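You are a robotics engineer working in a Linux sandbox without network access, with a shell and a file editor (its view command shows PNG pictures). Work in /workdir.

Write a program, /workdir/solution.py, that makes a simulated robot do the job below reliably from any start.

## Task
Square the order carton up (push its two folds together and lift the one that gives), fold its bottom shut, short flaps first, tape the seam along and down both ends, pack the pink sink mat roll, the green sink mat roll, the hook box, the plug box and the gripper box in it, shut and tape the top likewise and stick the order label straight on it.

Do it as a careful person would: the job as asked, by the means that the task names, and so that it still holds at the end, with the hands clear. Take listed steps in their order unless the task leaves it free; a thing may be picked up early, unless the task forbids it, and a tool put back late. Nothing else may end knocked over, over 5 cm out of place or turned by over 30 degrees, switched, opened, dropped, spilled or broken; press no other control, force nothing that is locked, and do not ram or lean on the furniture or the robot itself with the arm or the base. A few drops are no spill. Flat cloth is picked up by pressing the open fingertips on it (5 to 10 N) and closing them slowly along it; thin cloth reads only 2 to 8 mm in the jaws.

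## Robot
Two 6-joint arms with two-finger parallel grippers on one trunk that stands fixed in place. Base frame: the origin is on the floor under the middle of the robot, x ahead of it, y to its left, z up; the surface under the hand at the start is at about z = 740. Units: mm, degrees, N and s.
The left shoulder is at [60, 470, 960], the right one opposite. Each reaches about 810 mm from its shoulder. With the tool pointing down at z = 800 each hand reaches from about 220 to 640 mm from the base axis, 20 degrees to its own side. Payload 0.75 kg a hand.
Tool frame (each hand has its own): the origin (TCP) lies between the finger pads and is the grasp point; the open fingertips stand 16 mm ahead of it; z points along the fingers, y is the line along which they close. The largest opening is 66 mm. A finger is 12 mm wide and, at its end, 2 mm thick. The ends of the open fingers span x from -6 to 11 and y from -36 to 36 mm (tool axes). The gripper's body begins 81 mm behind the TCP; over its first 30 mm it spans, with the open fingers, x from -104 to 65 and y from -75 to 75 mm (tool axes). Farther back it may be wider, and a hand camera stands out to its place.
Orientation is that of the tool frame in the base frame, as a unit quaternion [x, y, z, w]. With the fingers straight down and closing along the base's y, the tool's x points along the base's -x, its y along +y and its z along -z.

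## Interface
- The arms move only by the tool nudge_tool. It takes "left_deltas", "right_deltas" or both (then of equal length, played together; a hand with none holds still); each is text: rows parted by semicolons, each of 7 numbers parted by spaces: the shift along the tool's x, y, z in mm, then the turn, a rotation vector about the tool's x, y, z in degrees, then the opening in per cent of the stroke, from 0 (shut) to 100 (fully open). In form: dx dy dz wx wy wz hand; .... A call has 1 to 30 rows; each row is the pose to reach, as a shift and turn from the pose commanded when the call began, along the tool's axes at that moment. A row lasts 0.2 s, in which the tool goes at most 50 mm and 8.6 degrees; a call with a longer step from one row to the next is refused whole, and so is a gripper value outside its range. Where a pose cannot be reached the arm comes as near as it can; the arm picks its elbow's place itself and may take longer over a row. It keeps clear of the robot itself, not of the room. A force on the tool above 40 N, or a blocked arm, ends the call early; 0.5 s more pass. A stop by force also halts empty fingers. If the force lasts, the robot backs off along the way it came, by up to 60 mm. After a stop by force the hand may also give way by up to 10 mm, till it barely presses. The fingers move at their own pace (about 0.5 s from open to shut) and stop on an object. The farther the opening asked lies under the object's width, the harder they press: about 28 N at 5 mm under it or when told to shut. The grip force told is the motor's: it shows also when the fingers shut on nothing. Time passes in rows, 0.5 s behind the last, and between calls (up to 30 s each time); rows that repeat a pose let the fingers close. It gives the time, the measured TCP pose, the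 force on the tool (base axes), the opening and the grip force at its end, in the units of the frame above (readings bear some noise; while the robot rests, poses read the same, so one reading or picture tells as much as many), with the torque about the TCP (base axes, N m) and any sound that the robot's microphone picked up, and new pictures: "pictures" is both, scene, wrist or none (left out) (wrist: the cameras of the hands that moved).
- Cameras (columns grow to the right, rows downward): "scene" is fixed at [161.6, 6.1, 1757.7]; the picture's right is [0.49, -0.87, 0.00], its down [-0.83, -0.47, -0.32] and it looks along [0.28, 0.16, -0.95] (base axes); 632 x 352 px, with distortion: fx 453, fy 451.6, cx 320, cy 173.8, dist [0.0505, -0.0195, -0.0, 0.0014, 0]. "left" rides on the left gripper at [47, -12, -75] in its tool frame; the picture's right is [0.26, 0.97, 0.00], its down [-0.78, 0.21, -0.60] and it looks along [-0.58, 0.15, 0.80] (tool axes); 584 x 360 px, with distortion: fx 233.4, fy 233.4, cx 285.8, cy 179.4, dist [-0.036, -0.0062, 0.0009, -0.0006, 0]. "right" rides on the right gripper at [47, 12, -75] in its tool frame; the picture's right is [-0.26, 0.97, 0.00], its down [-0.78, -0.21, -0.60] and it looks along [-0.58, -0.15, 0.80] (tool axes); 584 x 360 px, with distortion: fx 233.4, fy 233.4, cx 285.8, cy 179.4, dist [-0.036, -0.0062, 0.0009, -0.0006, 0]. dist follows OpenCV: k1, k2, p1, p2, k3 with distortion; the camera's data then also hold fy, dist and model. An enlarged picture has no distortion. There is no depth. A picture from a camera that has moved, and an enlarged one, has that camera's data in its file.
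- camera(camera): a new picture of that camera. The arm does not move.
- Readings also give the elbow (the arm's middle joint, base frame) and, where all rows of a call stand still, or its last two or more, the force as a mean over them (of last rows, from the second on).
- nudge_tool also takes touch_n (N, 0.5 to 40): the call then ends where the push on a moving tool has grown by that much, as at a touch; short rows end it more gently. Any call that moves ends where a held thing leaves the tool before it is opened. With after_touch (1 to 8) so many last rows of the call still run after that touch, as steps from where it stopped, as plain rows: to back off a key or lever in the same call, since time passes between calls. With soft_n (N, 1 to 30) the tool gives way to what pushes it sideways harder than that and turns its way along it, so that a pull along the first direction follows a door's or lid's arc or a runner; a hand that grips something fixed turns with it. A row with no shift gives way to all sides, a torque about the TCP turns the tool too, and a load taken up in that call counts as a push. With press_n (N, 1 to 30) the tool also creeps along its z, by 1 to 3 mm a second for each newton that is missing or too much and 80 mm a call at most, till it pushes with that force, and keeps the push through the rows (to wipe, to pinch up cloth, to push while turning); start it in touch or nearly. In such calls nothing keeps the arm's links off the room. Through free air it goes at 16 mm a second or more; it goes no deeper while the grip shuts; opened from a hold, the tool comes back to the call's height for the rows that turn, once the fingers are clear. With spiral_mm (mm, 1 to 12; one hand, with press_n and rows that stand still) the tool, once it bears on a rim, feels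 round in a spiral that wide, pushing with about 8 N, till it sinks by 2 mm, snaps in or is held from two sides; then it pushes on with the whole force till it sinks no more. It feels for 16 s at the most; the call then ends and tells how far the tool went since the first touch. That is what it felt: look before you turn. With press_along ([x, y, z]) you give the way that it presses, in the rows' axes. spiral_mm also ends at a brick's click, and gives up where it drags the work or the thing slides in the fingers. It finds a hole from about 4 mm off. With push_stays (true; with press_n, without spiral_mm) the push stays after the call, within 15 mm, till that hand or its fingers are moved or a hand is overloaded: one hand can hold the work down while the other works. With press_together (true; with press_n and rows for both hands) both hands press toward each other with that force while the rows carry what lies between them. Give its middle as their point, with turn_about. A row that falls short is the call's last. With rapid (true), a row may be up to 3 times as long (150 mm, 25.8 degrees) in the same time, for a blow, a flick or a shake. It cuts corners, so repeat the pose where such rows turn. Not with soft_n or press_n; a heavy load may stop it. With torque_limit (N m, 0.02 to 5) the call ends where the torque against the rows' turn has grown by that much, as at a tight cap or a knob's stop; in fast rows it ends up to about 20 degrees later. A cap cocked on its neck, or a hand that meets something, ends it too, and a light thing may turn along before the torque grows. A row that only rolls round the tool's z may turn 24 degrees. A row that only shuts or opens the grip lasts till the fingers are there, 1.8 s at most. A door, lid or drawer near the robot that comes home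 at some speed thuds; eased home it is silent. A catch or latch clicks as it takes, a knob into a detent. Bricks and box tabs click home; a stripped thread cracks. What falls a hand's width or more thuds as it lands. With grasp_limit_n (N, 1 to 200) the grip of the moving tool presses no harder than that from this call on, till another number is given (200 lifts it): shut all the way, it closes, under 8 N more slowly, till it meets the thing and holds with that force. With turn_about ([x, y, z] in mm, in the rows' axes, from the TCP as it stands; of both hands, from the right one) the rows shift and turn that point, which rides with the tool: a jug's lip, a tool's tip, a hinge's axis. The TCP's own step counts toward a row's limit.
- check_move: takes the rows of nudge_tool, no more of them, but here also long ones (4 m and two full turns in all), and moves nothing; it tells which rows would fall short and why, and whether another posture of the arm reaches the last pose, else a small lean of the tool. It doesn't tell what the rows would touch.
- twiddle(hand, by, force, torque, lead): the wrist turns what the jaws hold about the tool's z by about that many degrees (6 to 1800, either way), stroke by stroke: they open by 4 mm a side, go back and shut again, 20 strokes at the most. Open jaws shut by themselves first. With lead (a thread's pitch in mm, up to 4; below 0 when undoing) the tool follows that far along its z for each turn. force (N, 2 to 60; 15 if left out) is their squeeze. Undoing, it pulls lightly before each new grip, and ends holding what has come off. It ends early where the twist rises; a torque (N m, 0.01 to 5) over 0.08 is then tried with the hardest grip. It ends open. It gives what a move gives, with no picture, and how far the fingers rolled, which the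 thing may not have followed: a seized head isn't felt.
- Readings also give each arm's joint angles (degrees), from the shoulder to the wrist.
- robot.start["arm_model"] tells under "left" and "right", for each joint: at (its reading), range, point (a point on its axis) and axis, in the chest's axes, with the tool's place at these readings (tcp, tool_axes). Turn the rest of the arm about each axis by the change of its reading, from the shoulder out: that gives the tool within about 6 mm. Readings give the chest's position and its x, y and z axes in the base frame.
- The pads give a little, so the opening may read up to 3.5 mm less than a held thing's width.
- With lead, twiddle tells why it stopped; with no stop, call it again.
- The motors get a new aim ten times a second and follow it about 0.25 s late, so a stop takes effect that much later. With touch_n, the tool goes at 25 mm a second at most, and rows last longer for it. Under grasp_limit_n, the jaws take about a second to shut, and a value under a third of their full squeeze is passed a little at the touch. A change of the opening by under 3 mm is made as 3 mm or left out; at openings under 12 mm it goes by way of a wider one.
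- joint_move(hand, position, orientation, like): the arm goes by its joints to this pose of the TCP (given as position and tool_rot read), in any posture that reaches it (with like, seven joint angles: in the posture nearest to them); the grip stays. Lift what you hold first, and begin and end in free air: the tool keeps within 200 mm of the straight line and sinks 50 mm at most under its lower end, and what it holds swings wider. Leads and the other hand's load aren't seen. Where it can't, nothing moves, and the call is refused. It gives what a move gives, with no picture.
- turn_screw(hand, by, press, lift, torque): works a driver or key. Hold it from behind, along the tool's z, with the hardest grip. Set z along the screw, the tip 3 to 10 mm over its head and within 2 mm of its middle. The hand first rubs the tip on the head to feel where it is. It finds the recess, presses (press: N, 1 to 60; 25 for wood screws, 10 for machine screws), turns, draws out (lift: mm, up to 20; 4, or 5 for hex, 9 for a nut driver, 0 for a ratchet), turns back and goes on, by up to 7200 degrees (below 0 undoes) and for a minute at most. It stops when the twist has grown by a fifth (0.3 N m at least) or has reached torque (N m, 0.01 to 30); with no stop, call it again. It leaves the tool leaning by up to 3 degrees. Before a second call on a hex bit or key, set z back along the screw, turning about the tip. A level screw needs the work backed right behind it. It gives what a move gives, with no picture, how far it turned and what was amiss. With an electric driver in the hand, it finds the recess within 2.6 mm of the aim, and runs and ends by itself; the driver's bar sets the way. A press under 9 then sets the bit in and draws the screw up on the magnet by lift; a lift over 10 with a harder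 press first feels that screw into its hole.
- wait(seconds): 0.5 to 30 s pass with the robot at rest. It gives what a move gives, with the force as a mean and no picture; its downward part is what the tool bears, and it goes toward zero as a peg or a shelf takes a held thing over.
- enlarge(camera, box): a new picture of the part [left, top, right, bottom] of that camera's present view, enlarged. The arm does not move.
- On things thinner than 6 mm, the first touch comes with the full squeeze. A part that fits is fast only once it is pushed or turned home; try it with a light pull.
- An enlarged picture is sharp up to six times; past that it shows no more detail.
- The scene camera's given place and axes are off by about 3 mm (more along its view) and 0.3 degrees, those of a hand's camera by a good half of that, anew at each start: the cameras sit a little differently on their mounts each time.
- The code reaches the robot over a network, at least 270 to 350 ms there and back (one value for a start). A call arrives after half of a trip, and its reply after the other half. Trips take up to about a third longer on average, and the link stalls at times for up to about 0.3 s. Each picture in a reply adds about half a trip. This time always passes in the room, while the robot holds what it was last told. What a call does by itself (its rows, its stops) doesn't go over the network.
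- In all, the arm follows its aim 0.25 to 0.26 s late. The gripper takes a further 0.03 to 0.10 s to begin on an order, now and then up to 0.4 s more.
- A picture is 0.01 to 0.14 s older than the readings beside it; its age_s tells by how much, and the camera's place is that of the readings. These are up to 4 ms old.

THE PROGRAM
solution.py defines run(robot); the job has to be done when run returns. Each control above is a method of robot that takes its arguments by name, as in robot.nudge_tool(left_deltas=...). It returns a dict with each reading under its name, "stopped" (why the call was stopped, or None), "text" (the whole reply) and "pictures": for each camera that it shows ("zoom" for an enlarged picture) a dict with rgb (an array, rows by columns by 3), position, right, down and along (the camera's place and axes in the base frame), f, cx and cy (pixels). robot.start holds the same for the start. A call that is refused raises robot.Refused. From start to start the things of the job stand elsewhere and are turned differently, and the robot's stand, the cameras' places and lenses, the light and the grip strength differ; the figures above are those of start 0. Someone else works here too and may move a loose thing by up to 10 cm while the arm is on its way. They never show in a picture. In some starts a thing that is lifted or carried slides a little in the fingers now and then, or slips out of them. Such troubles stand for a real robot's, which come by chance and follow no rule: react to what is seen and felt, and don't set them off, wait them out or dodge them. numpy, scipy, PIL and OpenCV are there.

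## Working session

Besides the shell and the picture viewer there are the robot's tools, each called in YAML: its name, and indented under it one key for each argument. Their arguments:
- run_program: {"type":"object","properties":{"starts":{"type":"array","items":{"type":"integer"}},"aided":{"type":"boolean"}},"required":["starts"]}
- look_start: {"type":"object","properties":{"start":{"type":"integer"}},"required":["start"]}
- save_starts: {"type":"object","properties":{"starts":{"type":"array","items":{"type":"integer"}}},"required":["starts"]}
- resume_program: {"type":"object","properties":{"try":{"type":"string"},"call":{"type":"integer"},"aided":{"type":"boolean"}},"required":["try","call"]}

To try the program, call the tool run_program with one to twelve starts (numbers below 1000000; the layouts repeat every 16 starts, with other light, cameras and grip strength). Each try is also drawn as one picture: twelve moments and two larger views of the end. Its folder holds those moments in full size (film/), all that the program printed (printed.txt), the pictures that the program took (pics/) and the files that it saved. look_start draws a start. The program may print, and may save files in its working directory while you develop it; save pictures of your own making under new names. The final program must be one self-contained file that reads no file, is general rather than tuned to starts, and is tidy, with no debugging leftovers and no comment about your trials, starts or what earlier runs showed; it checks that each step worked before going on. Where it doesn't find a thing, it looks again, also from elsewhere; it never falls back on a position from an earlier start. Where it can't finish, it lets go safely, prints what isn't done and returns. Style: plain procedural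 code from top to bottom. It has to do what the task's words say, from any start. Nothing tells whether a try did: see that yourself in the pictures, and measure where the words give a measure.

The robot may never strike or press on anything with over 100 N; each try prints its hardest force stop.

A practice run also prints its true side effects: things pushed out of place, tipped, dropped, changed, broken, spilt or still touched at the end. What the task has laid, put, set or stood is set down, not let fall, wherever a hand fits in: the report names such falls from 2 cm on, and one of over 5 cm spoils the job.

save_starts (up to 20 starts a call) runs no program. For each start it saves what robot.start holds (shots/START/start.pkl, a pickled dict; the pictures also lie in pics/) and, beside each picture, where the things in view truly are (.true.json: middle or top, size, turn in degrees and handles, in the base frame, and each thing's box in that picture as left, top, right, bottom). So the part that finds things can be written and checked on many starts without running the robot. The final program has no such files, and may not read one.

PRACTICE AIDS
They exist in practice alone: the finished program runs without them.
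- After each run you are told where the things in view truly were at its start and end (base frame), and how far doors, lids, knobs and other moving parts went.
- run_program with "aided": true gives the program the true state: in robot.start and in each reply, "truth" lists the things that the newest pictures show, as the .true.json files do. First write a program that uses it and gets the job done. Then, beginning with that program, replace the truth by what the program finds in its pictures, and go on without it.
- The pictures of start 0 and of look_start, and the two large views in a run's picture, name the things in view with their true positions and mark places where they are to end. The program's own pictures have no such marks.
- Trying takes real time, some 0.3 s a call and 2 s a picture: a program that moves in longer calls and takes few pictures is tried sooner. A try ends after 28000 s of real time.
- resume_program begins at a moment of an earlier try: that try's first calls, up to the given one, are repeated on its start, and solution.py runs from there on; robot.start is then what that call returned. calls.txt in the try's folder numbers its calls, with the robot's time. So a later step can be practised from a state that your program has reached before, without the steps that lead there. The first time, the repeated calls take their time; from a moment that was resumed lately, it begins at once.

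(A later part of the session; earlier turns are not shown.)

```bash
cd /workdir; cat dev/things.py dev/open_up.py dev/close.py dev/tape.py
```

```text
# ---------------------------------------------------------------- the goods, the tape gun and the label

WHITE = tinted(0, 180, 0, 0.3, bright=0.7)
GUN_HUB, GUN_HANDLE = A(-105.5, 60, 27), A(-233, 33, 0)  # from the roller, as the gun lies

# For each thing: a colour, and the size and middle height of what shows in it (of the gun, its hub).
THINGS = {
    'pink sink mat roll': (tinted(-11, 12, 0.2, 0.6), A(200, 37.5, 37.5), 20),
    'green sink mat roll': (tinted(122, 25, 0.18), A(200, 37.5, 37.5), 20),
    'hook box': (tinted(172, 20, 0.1), A(80, 45, 35), 17.5),
    'plug box': (tinted(45, 8, 0.4), A(50, 50, 35), 17.5),
    'gripper box': (WHITE, A(70, 40, 1), 29.5),
    'tape gun': (tinted(3, 11, 0.4), A(71, 71, 1), 56),
    'label': (WHITE, A(114, 76, 1), 74.5),
}


def drum(centre, axes, diameter, length):
    """A cylinder along the third axis, as a prism of six blocks."""
    return [solid(centre, axes @ turn(Z, a), diameter * 0.99, diameter * 0.265, length) for a in range(0, 180, 30)]


def shape(name, x, y, yaw):
    _, size, height = THINGS[name]
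    centre, axes = A(x, y, TABLE + height), turn(Z, yaw)
    if name == 'tape gun':
        return drum(centre, axes, *size[1:]) + [solid(centre + axes @ (GUN_HANDLE - GUN_HUB), axes, 128, 22, 28)]
    if 'roll' in name:
        return drum(centre, axes @ frame(X, Z), size[1], size[0])
    return [solid(centre, axes, *size)]


def candidates(name, cam):
    """Where this picture has patches of the thing's colour and about its size, the likeliest first."""
    tint, size, height = THINGS[name]
    out = []
    for centre, long, short, yaw in blobs(cam, tint, TABLE + height):
        extra = A(long, short) - size[:2]
        if (extra > -0.3 * size[:2]).all() and (extra < 12 + 1.2 * size[2]).all() and centre[0] > 200:
            out.append((norm(extra - 0.25 * size[2]), A(*centre[:2], yaw)))
    return [place for _, place in sorted(out, key=lambda c: c[0])[:3]]


def recognise(name, cam, guess, turns=(0,)):
    """The thing's place (x, y, yaw), if its outline fits the picture near the guess."""
    fits = [fit(lambda x: (shape(name, *x), [cam]), guess + A(0, 0, more), (15, 15, 15), THINGS[name][0],
                spans=(25, 15, 8, 4, 3), spacing=6) for more in turns]
    place, ((found, shown),) = max(fits, key=lambda f: f[1][0, 0])
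    T('recognise', name, cam['name'], f1(place), found, shown)
    return place if found > max(20, 0.6 * shown) else None


def search(name, cam):
    turns = {'tape gun': range(0, 360, 20), 'plug box': (0, 45)}.get(name, (0,))
    for guess in candidates(name, cam):
        close = view('scene', A(*guess[:2], TABLE + 30), 200 if name == 'tape gun' else 120) if cam['name'] == 'scene' else cam
        place = recognise(name, close, guess, turns)
        if place is not None:
            return place
    return None


def find(name, hand):
    """Look for a thing with the scene camera and, failing that, with a hand's camera from several places."""
    place = search(name, view('scene'))
    for x, y in ((400, 250), (520, 330), (340, 400), (440, 100)):
        if place is None:
            go(hand, up(at(hand), max(0, 1040 - at(hand)[0][2])))
            go(hand, *swing(hand, (A(x, SIDE[hand] * y, 1020), DOWN)), hold=2)
            place = search(name, view(hand))
    require(place is not None, f'the {name} was not found')
    return place


def hover(name, hand, over):
    """Bring the hand to over(place) and look at the thing from there, until it lies where it was last seen."""
    place = find(name, hand)
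    for _ in range(5):
        go(hand, *swing(hand, over(place)), step=40, fix=1)
        cam = view(hand)
        seen = recognise(name, cam, place)
        seen = search(name, cam) if seen is None else seen
        if seen is not None and norm(seen - place) < 12:
            return seen
        if seen is None:
            park(hand)
        place = find(name, hand) if seen is None else seen
    raise Trouble(f'the {name} could not be made out from close by')


# ---------------------------------------------------------------- opening the carton

class Flap:
    """Tool poses at a flap. n points from its hinge into the carton; the wrist tilts along the hinge towards t."""

    def __init__(self, hinge, n, t, along, tilt, camera=1):
        self.hinge, self.n, self.t, self.tilt, self.camera = hinge + along * t, n, t, tilt, camera

    def way(self, angle):
        return sin(angle) * self.n + cos(angle) * Z

    def axes(self, angle, tilt=None):
        tilt, d = self.tilt if tilt is None else tilt, self.way(angle)
        return frame(-cos(tilt) * d - sin(tilt) * self.t, self.camera * (cos(tilt) * self.t - sin(tilt) * d))

    def pinch(self, angle, opening=0, r=62, lean=None):
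        return self.hinge + r * self.way(angle), self.axes(angle if lean is None else lean), opening

    def push(self, angle, lean, opening, r, tilt=None, off=2):
        """The outer fingertip on the flap's outside."""
        point = self.hinge + r * self.way(angle) + off * self.way(angle - 90)
        return tip(point + 0.33 * opening * self.way(lean + 90), self.axes(lean, tilt), opening)


def lay_out():
    """Slide the flat carton to where both folds are free for the fingers."""
    cam, sides = view('scene'), {1: [300], -1: [-240]}
    for name in list(THINGS)[:5]:
        for place in candidates(name, cam)[:1]:
            solids = shape(name, *place)
            for x, y, _ in placed(solids, *edge_points(solids, 10)[:2]):
                if abs(x - 445) < 140:
                    sides[np.sign(place[1])].append(y)
    goal = A(445, (min(sides[1]) + max(sides[-1])) / 2, 0)
    T('lay out', f1(goal), i0([min(sides[1]), max(sides[-1])]))

    def fingers(place, z):
        return {h: [tip(A(*place[:2], z) + turn(Z, place[2]) @ (SIDE[h] * 125 * Y), turn(X, -10 * SIDE[h]) @ DOWN, 0)] for h in HANDS}

    for _ in range(3):
        place = measure(lying, S['carton'], (30, 30, 8, 0.1))[:3]
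        if (abs(place - goal) < (15, 8, 3)).all():
            return
        move(step=45, **{h: swing(h, w[0]) for h, w in fingers(place, TABLE + 120).items()})
        move(**fingers(place, TABLE + 30))
        for h in HANDS:
            bear(h, 5 * Z)
        move(step=8, give=0, **fingers(place, TABLE + 10))
        for way in (goal, goal):
            move(step=8, give=12, free=Z, **fingers(way, TABLE + 10))
            T('slide')
        for h in HANDS:
            bear(h)
        move(**{h: [(pose(h)[0] + 40 * Z, at(h)[1])] for h in HANDS}, give=0)
        S['carton'][:3] = goal
        park(*HANDS)


def corner(hand):
    """The edge of the fingertips on the camera's side."""
    p, R = pose(hand)
    return p + R @ A(9, 0, 16)


def at_fold(hand, y, z, lean):
    """The open fingers along a fold of the lying carton, their inner edge at y from its first middle."""
    M = turn(Z, S['carton'][2])
    R = M @ turn(X, -SIDE[hand] * lean) @ frame(-Z, -SIDE[hand] * Y)
    return tip(A(*S['carton'][:2], TABLE + z) + y * M[:, 1] - 9 * R[:, 0], R, 100)


def squeeze(angle, newtons, rise, give=0, shift=0):
    """Hold the two folds where they are when the walls meet at this angle; gives their distance."""
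    fold = (LENGTH + WIDTH) / 2 - shift
    high = np.interp(angle, (50, 95), (0, 28))
    left = at_fold('left', fold + BOARD * sin(angle) - high / np.tan(np.radians(max(angle, 90))), 4 + high,
                   np.interp(angle, (45, 95), (12, 36)))
    right = at_fold('right', fold - LENGTH - WIDTH * cos(angle) - 2 * sin(angle), rise + WIDTH * (sin(angle) - sin(FLAT)),
                    np.interp(angle, (40, 100, 125), (20, 5, 15)))
    way = unit(left[0] - right[0])
    bear('left', newtons * way + 2 * Z * (angle < 50))
    bear('right', -newtons * way)
    move(step=6, hold=1, give=give, left=[left], right=[right])
    return norm(corner('left') - corner('right'))


def start_fold(rise):
    """Push the flat carton's folds together and lift the right one; tells whether the walls part."""
    def both(out, z, lean):
        return {h: [at_fold(h, SIDE[h] * ((LENGTH + WIDTH) / 2 + out[k]), z, lean[k])] for k, h in enumerate(HANDS)}

    move(step=45, **{h: swing(h, w[0]) for h, w in both((-20, -20), 130, (-10, -10)).items()})
    move(**both((-20, -20), 24, (-15, -15)), fix=1)
    move(step=6, **both((24, 36), 24, (-15, -15)))
    move(step=10, **both((7, 7), 24, (12, 20)), fix=1)
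    for h in HANDS:
        bear(h, 3 * Z)
    move(step=8, hold=1, give=0, **both((7, 7), 2, (12, 20)))
    floor = {h: corner(h)[2] - TABLE for h in HANDS}
    T('floor', f1(list(floor.values())), pic=True)
    if max(floor.values()) < 9:
        bear('right')
        go('right', at_fold('right', -(LENGTH + WIDTH) / 2 - 3, floor['right'] + rise, 20), step=5, fix=2)
        for newtons in (5, 12):
            span = squeeze(FLAT, newtons, floor['right'] + rise)
            T('touch', round(span, 1), round(corner('right')[2] - TABLE - floor['right'], 1))
        for angle, newtons in ((9, 13), (10, 17), (22, 15)):
            closer = span - squeeze(angle, newtons, floor['right'] + rise)
            T('lift', angle, round(closer, 1))
            if closer > 20:
                break
        if 4 < closer < 20:
            return True
        squeeze(FLAT, 6, floor['right'] + rise + 3)
    for h in HANDS:
        bear(h)
    move(give=0, **{h: [(pose(h)[0] + A(0, 8 * SIDE[h], 4), at(h)[1]), (pose(h)[0] + 60 * Z, at(h)[1])] for h in HANDS})
    park(*HANDS)
    return False


def square_up():
    """Open the carton and bend it past square, so that it stays open."""
    for rise in (3.5, 5, 2, 4, 3):
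        lay_out()
        if start_fold(rise):
            break
    else:
        raise Trouble('the carton did not open')
    ck('p')
    for angle in (32, 44, 56, 68, 80, 90, 100):
        shift = min(WIDTH * (1 - cos(angle)), S['carton'][1] + 93)
        span = squeeze(angle, np.interp(angle, (30, 60), (13, 8)), 6, give=10, shift=shift)
        if span < 280:
            break
        T('open', angle, round(span), round(np.sqrt(LENGTH ** 2 + WIDTH ** 2 + 2 * LENGTH * WIDTH * cos(angle))), pic=angle in (56, 80, 100))
    fold = (LENGTH + WIDTH) / 2 - shift

    def on_wall(angle, off=0):
        return at_fold('right', fold - LENGTH - WIDTH * cos(angle) - 3 - off, WIDTH * sin(angle), np.interp(angle, (100, 125), (5, 15)))

    bear('left')
    bear('right', A(0, -3, 9))
    move(step=8, give=0, left=[at_fold('left', fold + 30, 32, 36), at_fold('left', fold + 85, 75, 36)], right=[on_wall(106), on_wall(112)])
    T('alone', pic=True)
    go('left', at_fold('left', fold + 175, 150, 36))
    for angle in (120, 128, 135):
        go('right', on_wall(angle), step=8, give=8)
        T('bend', angle, pic=angle == 135)
    bear('right')
    go('right', *[on_wall(angle, 3) for angle in range(128, 70, -8)], step=6, give=0)
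    T('eased', pic=True)
    go('right', up(on_wall(80, 30), 70))
    park(*HANDS)
    x, y, yaw, _ = S['carton']
    measure(lying, A(*(A(x, y, 0) + turn(Z, yaw) @ Y * (fold - LENGTH / 2))[:2], yaw, 90), (15, 30, 5, 20))


def holds_board(hand):
    return 0.8 < width(hand) < 9


def stand_up():
    """Take the open carton by a bottom flap, tip it bottom up and turn its seam towards the robot."""
    x, y, yaw, shear = S['carton']
    hinge = -WIDTH / 2 * A(cos(shear), sin(shear), 0) + A(0, -BOARD / 2, LONG_HINGE)
    p, R, _ = Flap(hinge, Y, -X, 30, 35).pinch(0)

    def held(centre, M, opening=0):
        return centre + M @ p, M @ R, opening

    def tipped(t, clear):
        M = turn(Z, yaw * (1 - t)) @ turn(Y, 90 * t - 90) @ turn(Z, 90)
        centre = A(x, y, 0) + (spot() - A(x, y, 0)) * min(1, 2 * t)
        return held(centre + (TABLE + clear + abs(M[2]) @ A(0, WIDTH / 2 * sin(shear) + BOARD, FLAP + LONG_HINGE)) * Z, M)

    def turned(t, clear):
        M = turn(Z, 90 - 90 * t) @ turn(X, clear / 4)
        return held(spot() + (TABLE + clear + FLAP + LONG_HINGE) * Z, M)

    first = (*tipped(0, 0)[:2], 70)
    go('right', *swing('right', up(back(first, 52), 150)), step=45)
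    go('right', back(first, 52), fix=1)
    go('right', first, step=12, fix=1)
    grip('right', 0)
    T('flap', pic=True)
    require(holds_board('right'), 'the bottom flap was missed')
    go('right', *[tipped(t, 14) for t in np.linspace(0, 1, 7)], step=15, deg=5, give=0)
    T('tipped', pic=True)
    go('right', *[turned(t, 22) for t in np.linspace(0, 1, 7)], step=15, deg=4, give=0)
    T('turned', pic=True)
    go('right', turned(1, 1), step=6, hold=1, give=0)
    grip('right', 100)
    go('right', back(at('right'), 70), step=15, give=0)
    park('right')
    S['carton'] = A(*spot()[:2], 0, shear)
    look([0] * 4)


# ---------------------------------------------------------------- shutting an end

def together(flaps, way, **how):
    return move(**{h: way(f) for h, f in flaps.items()}, **how)


def fold(flaps, peak, rest):
    """Turn pinched flaps part of the way, push them on with one finger, and let them spring back."""
    def pushed(f, angle, off=2):
        return f.push(angle, np.interp(angle, (25, 60, 90), (25, 10, 0)), 100, 66, np.interp(angle, (25, 90), (1, 0.6)) * f.tilt, off)

    together(flaps, lambda f: [f.pinch(a) for a in (15, 25, 35, 45)], step=10, deg=5, give=0)
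    T('p45')
    together(flaps, lambda f: [f.pinch(45, 100)], hold=2, give=0)
    for angles in np.array_split(np.r_[25:peak:10, peak], 4):
        together(flaps, lambda f: [pushed(f, a) for a in angles], step=10, deg=5, give=15)
        T('fold', angles[-1], pic=angles[-1] == peak)
    together(flaps, lambda f: [*[pushed(f, a, 10) for a in range(peak - 20, rest - 11, -10)], up(pushed(f, rest - 10, 10), 30)], step=15)


def spread():
    """Set the carton square on its spot and bend its long flaps out of the way."""
    def long_flaps(C, e, t):
        return {h: Flap(C + SIDE[h] * (WIDTH + BOARD) / 2 * t + 4 * Z, SIDE[h] * np.cross(Z, e), -e, 0, 10) for h in HANDS}

    C, e, t = place()
    both = long_flaps(C, e, t)
    move(step=45, **{h: swing(h, up(f.pinch(0, 100, lean=15), 110)) for h, f in both.items()})
    together(both, lambda f: [up(f.pinch(0, 100, lean=15), 60)], fix=1)
    together(both, lambda f: [f.pinch(0, 100, lean=15)], step=15)
    together(both, lambda f: [f.pinch(12)], hold=3, give=0)
    T('pinch', pic=True)
    require(all(map(holds_board, HANDS)), 'the long flaps were missed')
    both = long_flaps(spot() + C[2] * Z, X, Y)
    together(both, lambda f: [f.pinch(15)], step=8, hold=1, give=6)
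    T('square')
    fold(both, 105, 50)
    park(*HANDS)
    S['carton'] = A(*spot()[:2], 0, 90)
    look((0, 0, -50, -50))


def shut_short():
    """Crease both short flaps inwards; the hand that is not folding steadies the carton."""
    C, e, t = place()
    n = np.cross(t, Z)
    near, far = Flap(C - 122 * e, n, t, 10, 22), Flap(C + 122 * e, -n, -t, 18, 38)
    start = {'left': near.pinch(0, 80), 'right': far.pinch(0, 80, lean=12)}
    flaps(0, 0, -50, -50)
    move(step=45, **{h: swing(h, up(back(start[h], 60), 40)) for h in HANDS})
    move(**{h: [back(start[h], 60)] for h in HANDS}, fix=1)
    move(step=15, **{h: [start[h]] for h in HANDS})
    move(left=[at('left', 0)], right=[far.pinch(12)], hold=3, give=0)
    T('pinch', pic=True)
    require(all(map(holds_board, HANDS)), 'the short flaps were missed')
    flaps(None, 12, -50, -50)
    fold({'left': near}, 122, 70)
    flaps(70, None, -50, -50)
    R = frame(0.5 * n - 0.15 * t - 0.87 * Z, -n)
    go('left', tip(C - 160 * e + 70 * Z, R, 100), tip(C - 140 * e - 15 * Z, R, 100), step=20)
    go('left', tip(C - 124 * e - 15 * Z, R, 100), step=8, give=0)
    fold({'right': far}, 122, 70)
    flaps(66, 66, -50, -50)


def hold_short():
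    """Hold both short flaps down with the left hand's open fingers between their edges."""
    def between_flaps(x, z):
        return tip(C + x * e + 57 * t + z * Z, turn(e, -5) @ frame(-Z, -t), 100)

    def aside(x, y, z, lean):
        return tip(C + x * e + y * t + z * Z, frame(sin(lean) * t - cos(lean) * Z, -t), 0)

    C, e, t = look((66, 66, -50, -50))
    far = Flap(C + 122 * e, -e, -t, 18, 27)
    go('right', far.push(60, 0, 0, 45, off=22))
    go('right', *[far.push(a, 0, 0, 45) for a in (65, 80, 95, 105)], step=10, give=8)
    T('hold')
    flaps(66, 105, -50, -50)
    go('left', up(back(at('left'), 30), 70), between_flaps(-60, 70), between_flaps(-24, 45))
    go('left', between_flaps(-24, 10), between_flaps(-22, -18), step=10, give=5)
    T('near')
    go('left', between_flaps(0, -20), step=6, give=5)
    T('wedge', pic=True)
    flaps(105, 105, -50, -50)
    go('right', aside(85, -55, 20, 25), aside(75, -110, 85, 35), aside(45, -185, 85, 60), step=20)
    T('free')


def shut_long():
    """Fold the long flaps over the short ones, and leave the left hand pressing both down at the seam."""
    C, e, t = look((100, 100, -50, -50))
    right = Flap(C - (WIDTH + BOARD) / 2 * t + 4 * Z, t, -e, 102, 60, -1)
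    first = right.pinch(-50, 100, 60, lean=-32)
    above = (first[0] + 60 * right.way(-45), *first[1:])
    go('right', up(above, 20), above)
    go('right', first, step=12)
    go('right', right.pinch(-42, 0, 60, lean=-32), right.pinch(-32, 0, 60), step=7, hold=2, give=0)
    T('pinch', pic=True)
    require(holds_board('right'), 'the right long flap was missed')
    flaps(105, 105, -50, None)
    for angles in ((-20, -10, 0), (12, 24, 36), (46, 55)):
        go('right', *[right.pinch(a, 0, 60) for a in angles], step=10, deg=5, give=10)
        T('right', angles[-1])
    flaps(90, 90, -50, 55)
    left = Flap(C + (WIDTH + BOARD) / 2 * t + 4 * Z, -t, -e, -20, 28)
    first = left.pinch(-50, 100, 64, lean=-40)
    go('left', up(at('left'), 45), shifted(at('left'), A(0, 30, 90, 0, 0, 0)), step=15)
    go('left', (first[0] + 60 * left.way(-45), *first[1:]))
    go('left', first, step=12)
    T('left -50', pic=True)
    flaps(90, 90, None, 55)
    for angles in ((-50, -40, -30, -20), (-10, 0, 10), (22, 34, 45)):
        go('left', *[left.push(a, -30, 100, 62) for a in angles], step=10, deg=5, give=15)
        T('left', angles[-1])
    flaps(90, 90, 65, 65)
    move(left=[left.push(55, -18, 100, 60), left.push(65, 0, 100, 58)], right=[right.pinch(a, 0, 60) for a in (60, 66)],
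         step=8, deg=5, give=20)
    T('65', pic=True)
    grip('right', 25)
    go('right', (at('right')[0] - 42 * e + 8 * Z, at('right')[1]), step=12, give=0)
    go('right', shifted(at('right'), A(0, -150, 60, 0, 0, 0)))
    flaps(90, 90, 90, 90)
    for _ in range(3):
        go('left', tip(C + 15 * e + 6 * Z, frame(sin(30) * e - cos(30) * Z, -e), 100), step=6, give=45)
        T('down')
    look([90] * 4)


# ---------------------------------------------------------------- taping

# The gun's axes: from the handle to the roller, from the roller to the blade, and up as it lies.
FLIP = np.diag([-1.0, 1, -1])
GUN_GRIP = A(-188, 33, -4)
ROLLER = -FLIP @ GUN_GRIP
TAPE = tinted(29, 11, 0.42)


def gun_in_hand(seat):
    """The gun's roller and axes in the tool frame, when it has slid and swivelled in the fingers by this much."""
    swivel = turn(Y, seat[3])
    return seat[:3] + swivel @ ROLLER, swivel @ FLIP


def gun_pose(roller, axes, *opening):
    offset, held = gun_in_hand(S['seat'])
    R = axes @ held.T
    return (A(roller) - R @ offset, R, *opening)


def tape_solids(seat, p, R):
    offset, held = gun_in_hand(seat)
    roller, axes = p + R @ offset, R @ held
    return drum(roller, axes, 25, 48) + [solid(roller + axes @ A(-22, -3, 0), axes @ turn(Z, -12), 44, 8, 48)]


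def see_gun():
    """Measure how the gun sits in the fingers."""
    p, R = pose('right')
    cam = view('scene', p + R @ ROLLER, 90)
    seat, ((found, shown),) = fit(lambda x: (tape_solids(x, p, R), [cam]), S['seat'], (3, 3, 3, 6), TAPE, spans=(50, 30, 15, 8, 4), spacing=5)
    T('note', 'seat', f1(seat), found, shown, GUN())
    require(found > max(15, 0.4 * shown), 'the tape gun does not sit in the fingers')
    S['seat'] = seat


def gun_rolled(place, angle, *opening):
    """The gun rolled up from its place by this angle, with its nose on the table."""
    flat = turn(Z, place[2])
    roller = A(*place[:2], 0) - flat @ GUN_HUB - angle / 2 * X
    roller[2] = TABLE + 12 * sin(angle) + 29 * cos(angle)
    return gun_pose(roller, turn(turn(Z, place[2] + 25) @ X, angle) @ flat, *opening)


def gun_upright(lean, e=X, twist=0):
    t = np.cross(Z, e)
    return turn(e, -twist) @ turn(t, -lean) @ np.column_stack([-Z, e, -t])


def roll_gun(place, angles):
    for angle in angles:
        S['loads']['right']['gun'] = -4.5 * Z * min(1, 0.6 + angle / 150) * (angle > 0), A(-68, 12, -4) * min(1, angle / 62)
        go('right', gun_rolled(place, angle), step=10, deg=4, give=0)


def take_gun():
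    """Roll the gun up about its nose, since it would swivel in the fingers if lifted flat."""
    S['seat'] = np.zeros(4)
    place = hover('tape gun', 'right', lambda place: up(gun_rolled(place, 0, 90), 110))
    S.setdefault('gun home', place)
    go('right', up(gun_rolled(place, 0), 45), fix=1)
    go('right', gun_rolled(place, 0), step=10, fix=1)
    grip('right', 0)
    T('gun')
    require(17 < width('right') < 28, 'the tape gun was missed')
    roll_gun(place, (8, 20, 35, 50, 62))
    go('right', shifted(gun_rolled(place, 80), A(0, 0, 80, 0, 0, 0)), gun_pose((540, -300, 900), gun_upright(0)), step=20, deg=5)
    T('gun up')


def put_gun_back():
    place = S['gun home']
    go('right', gun_pose((540, -300, 900), gun_upright(0)), shifted(gun_rolled(place, 80), A(0, 0, 80, 0, 0, 0)), step=20, deg=5)
    go('right', up(gun_rolled(place, 62), 20), step=20, deg=5, fix=1)
    roll_gun(place, (62, 50, 35, 20, 8, 0))
    T('gun down')
    grip('right', 90)
    go('right', up(at('right'), 110), step=15, give=0)
    park('right')


def tape():
    """Roll the tape up the far wall, along the seam and down the near wall, and tear it off."""
    def roll(x, z, lean, press=0, facing=Z, twist=0, step=6):
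        """Tells whether tape was heard to come off the roll."""
        S['heard'].clear()
        bear('right', press * facing, ROLLER)
        go('right', gun_pose(top + x * e + z * Z, gun_upright(lean, e, twist)), step=step, deg=4, give=25, free=facing if press else None)
        T('roll', x, z, press, i0((pose('right')[0] + pose('right')[1] @ gun_in_hand(S['seat'])[0] - top) @ np.column_stack([e, t, Z])), hands='right')
        return 'rip' in S['heard']

    C, e, t = place()
    top = C + 6 * Z
    go('right', gun_pose(A(525, C[1] - 165, 900), gun_upright(0, e)), step=20, fix=1)
    see_gun()
    go('right', gun_pose(top + 155 * e - 130 * t + 10 * Z, gun_upright(5, e)), gun_pose(top + 155 * e - 38 * Z, gun_upright(5, e)), step=20, fix=2)
    roll(140, -38, 5)
    for press in (3, 4, 5, 6):
        if roll(137, -38, 5, press, e):
            break
    for z in (-22, -8):
        roll(136, z, 5, press, e)
    for x, z in ((140, 0), (138, 14), (128, 20), (112, 18)):
        roll(x, z, 5)
    for x in (110, 94, 76):
        roll(x, 12, 0, 7)
    snap(top)
    R = turn(e, -45) @ frame(-Z, -e)
    go('left', up(at('left'), 5), step=5, give=0)
    go('left', shifted(at('left'), A(-10, 10, 30, 0, 0, 0)), tip(top + 10 * e + 68 * t + 40 * Z, R, 0), step=15, fix=1)
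    go('left', tip(top + 10 * e + 64 * t + 3 * Z, R), step=10, give=0)
    bear('left', 10 * Z, 16 * Z)
    go('left', tip(top + 10 * e + 64 * t, R), step=10, give=0)
    T('hold')
    for x, lean in ((40, 0), (0, 5), (-40, 15), (-80, 30), (-105, 42), (-118, 52)):
        roll(x, 12, lean, 6, step=10)
    snap(top)
    roll(-142, 12, 60, twist=6)
    roll(-144, -4, 66, twist=14)
    for z in (-8, -18, -28, -38):
        roll(-135, z, 66, 6, -e, 14)
    snap(top - 120 * e, 120)
    for x, z, lean in ((-150, -30, 62), (-170, 10, 45), (-170, 45, 30), (-180, 70, 20)):
        roll(x, z, lean, twist=14, step=10)
    bear('left')
    go('left', up(at('left'), 60), step=15, give=0)
    park('left')
    go('right', gun_pose(top - 170 * e - 150 * t + 80 * Z, gun_upright(10)), step=20, deg=5)
```

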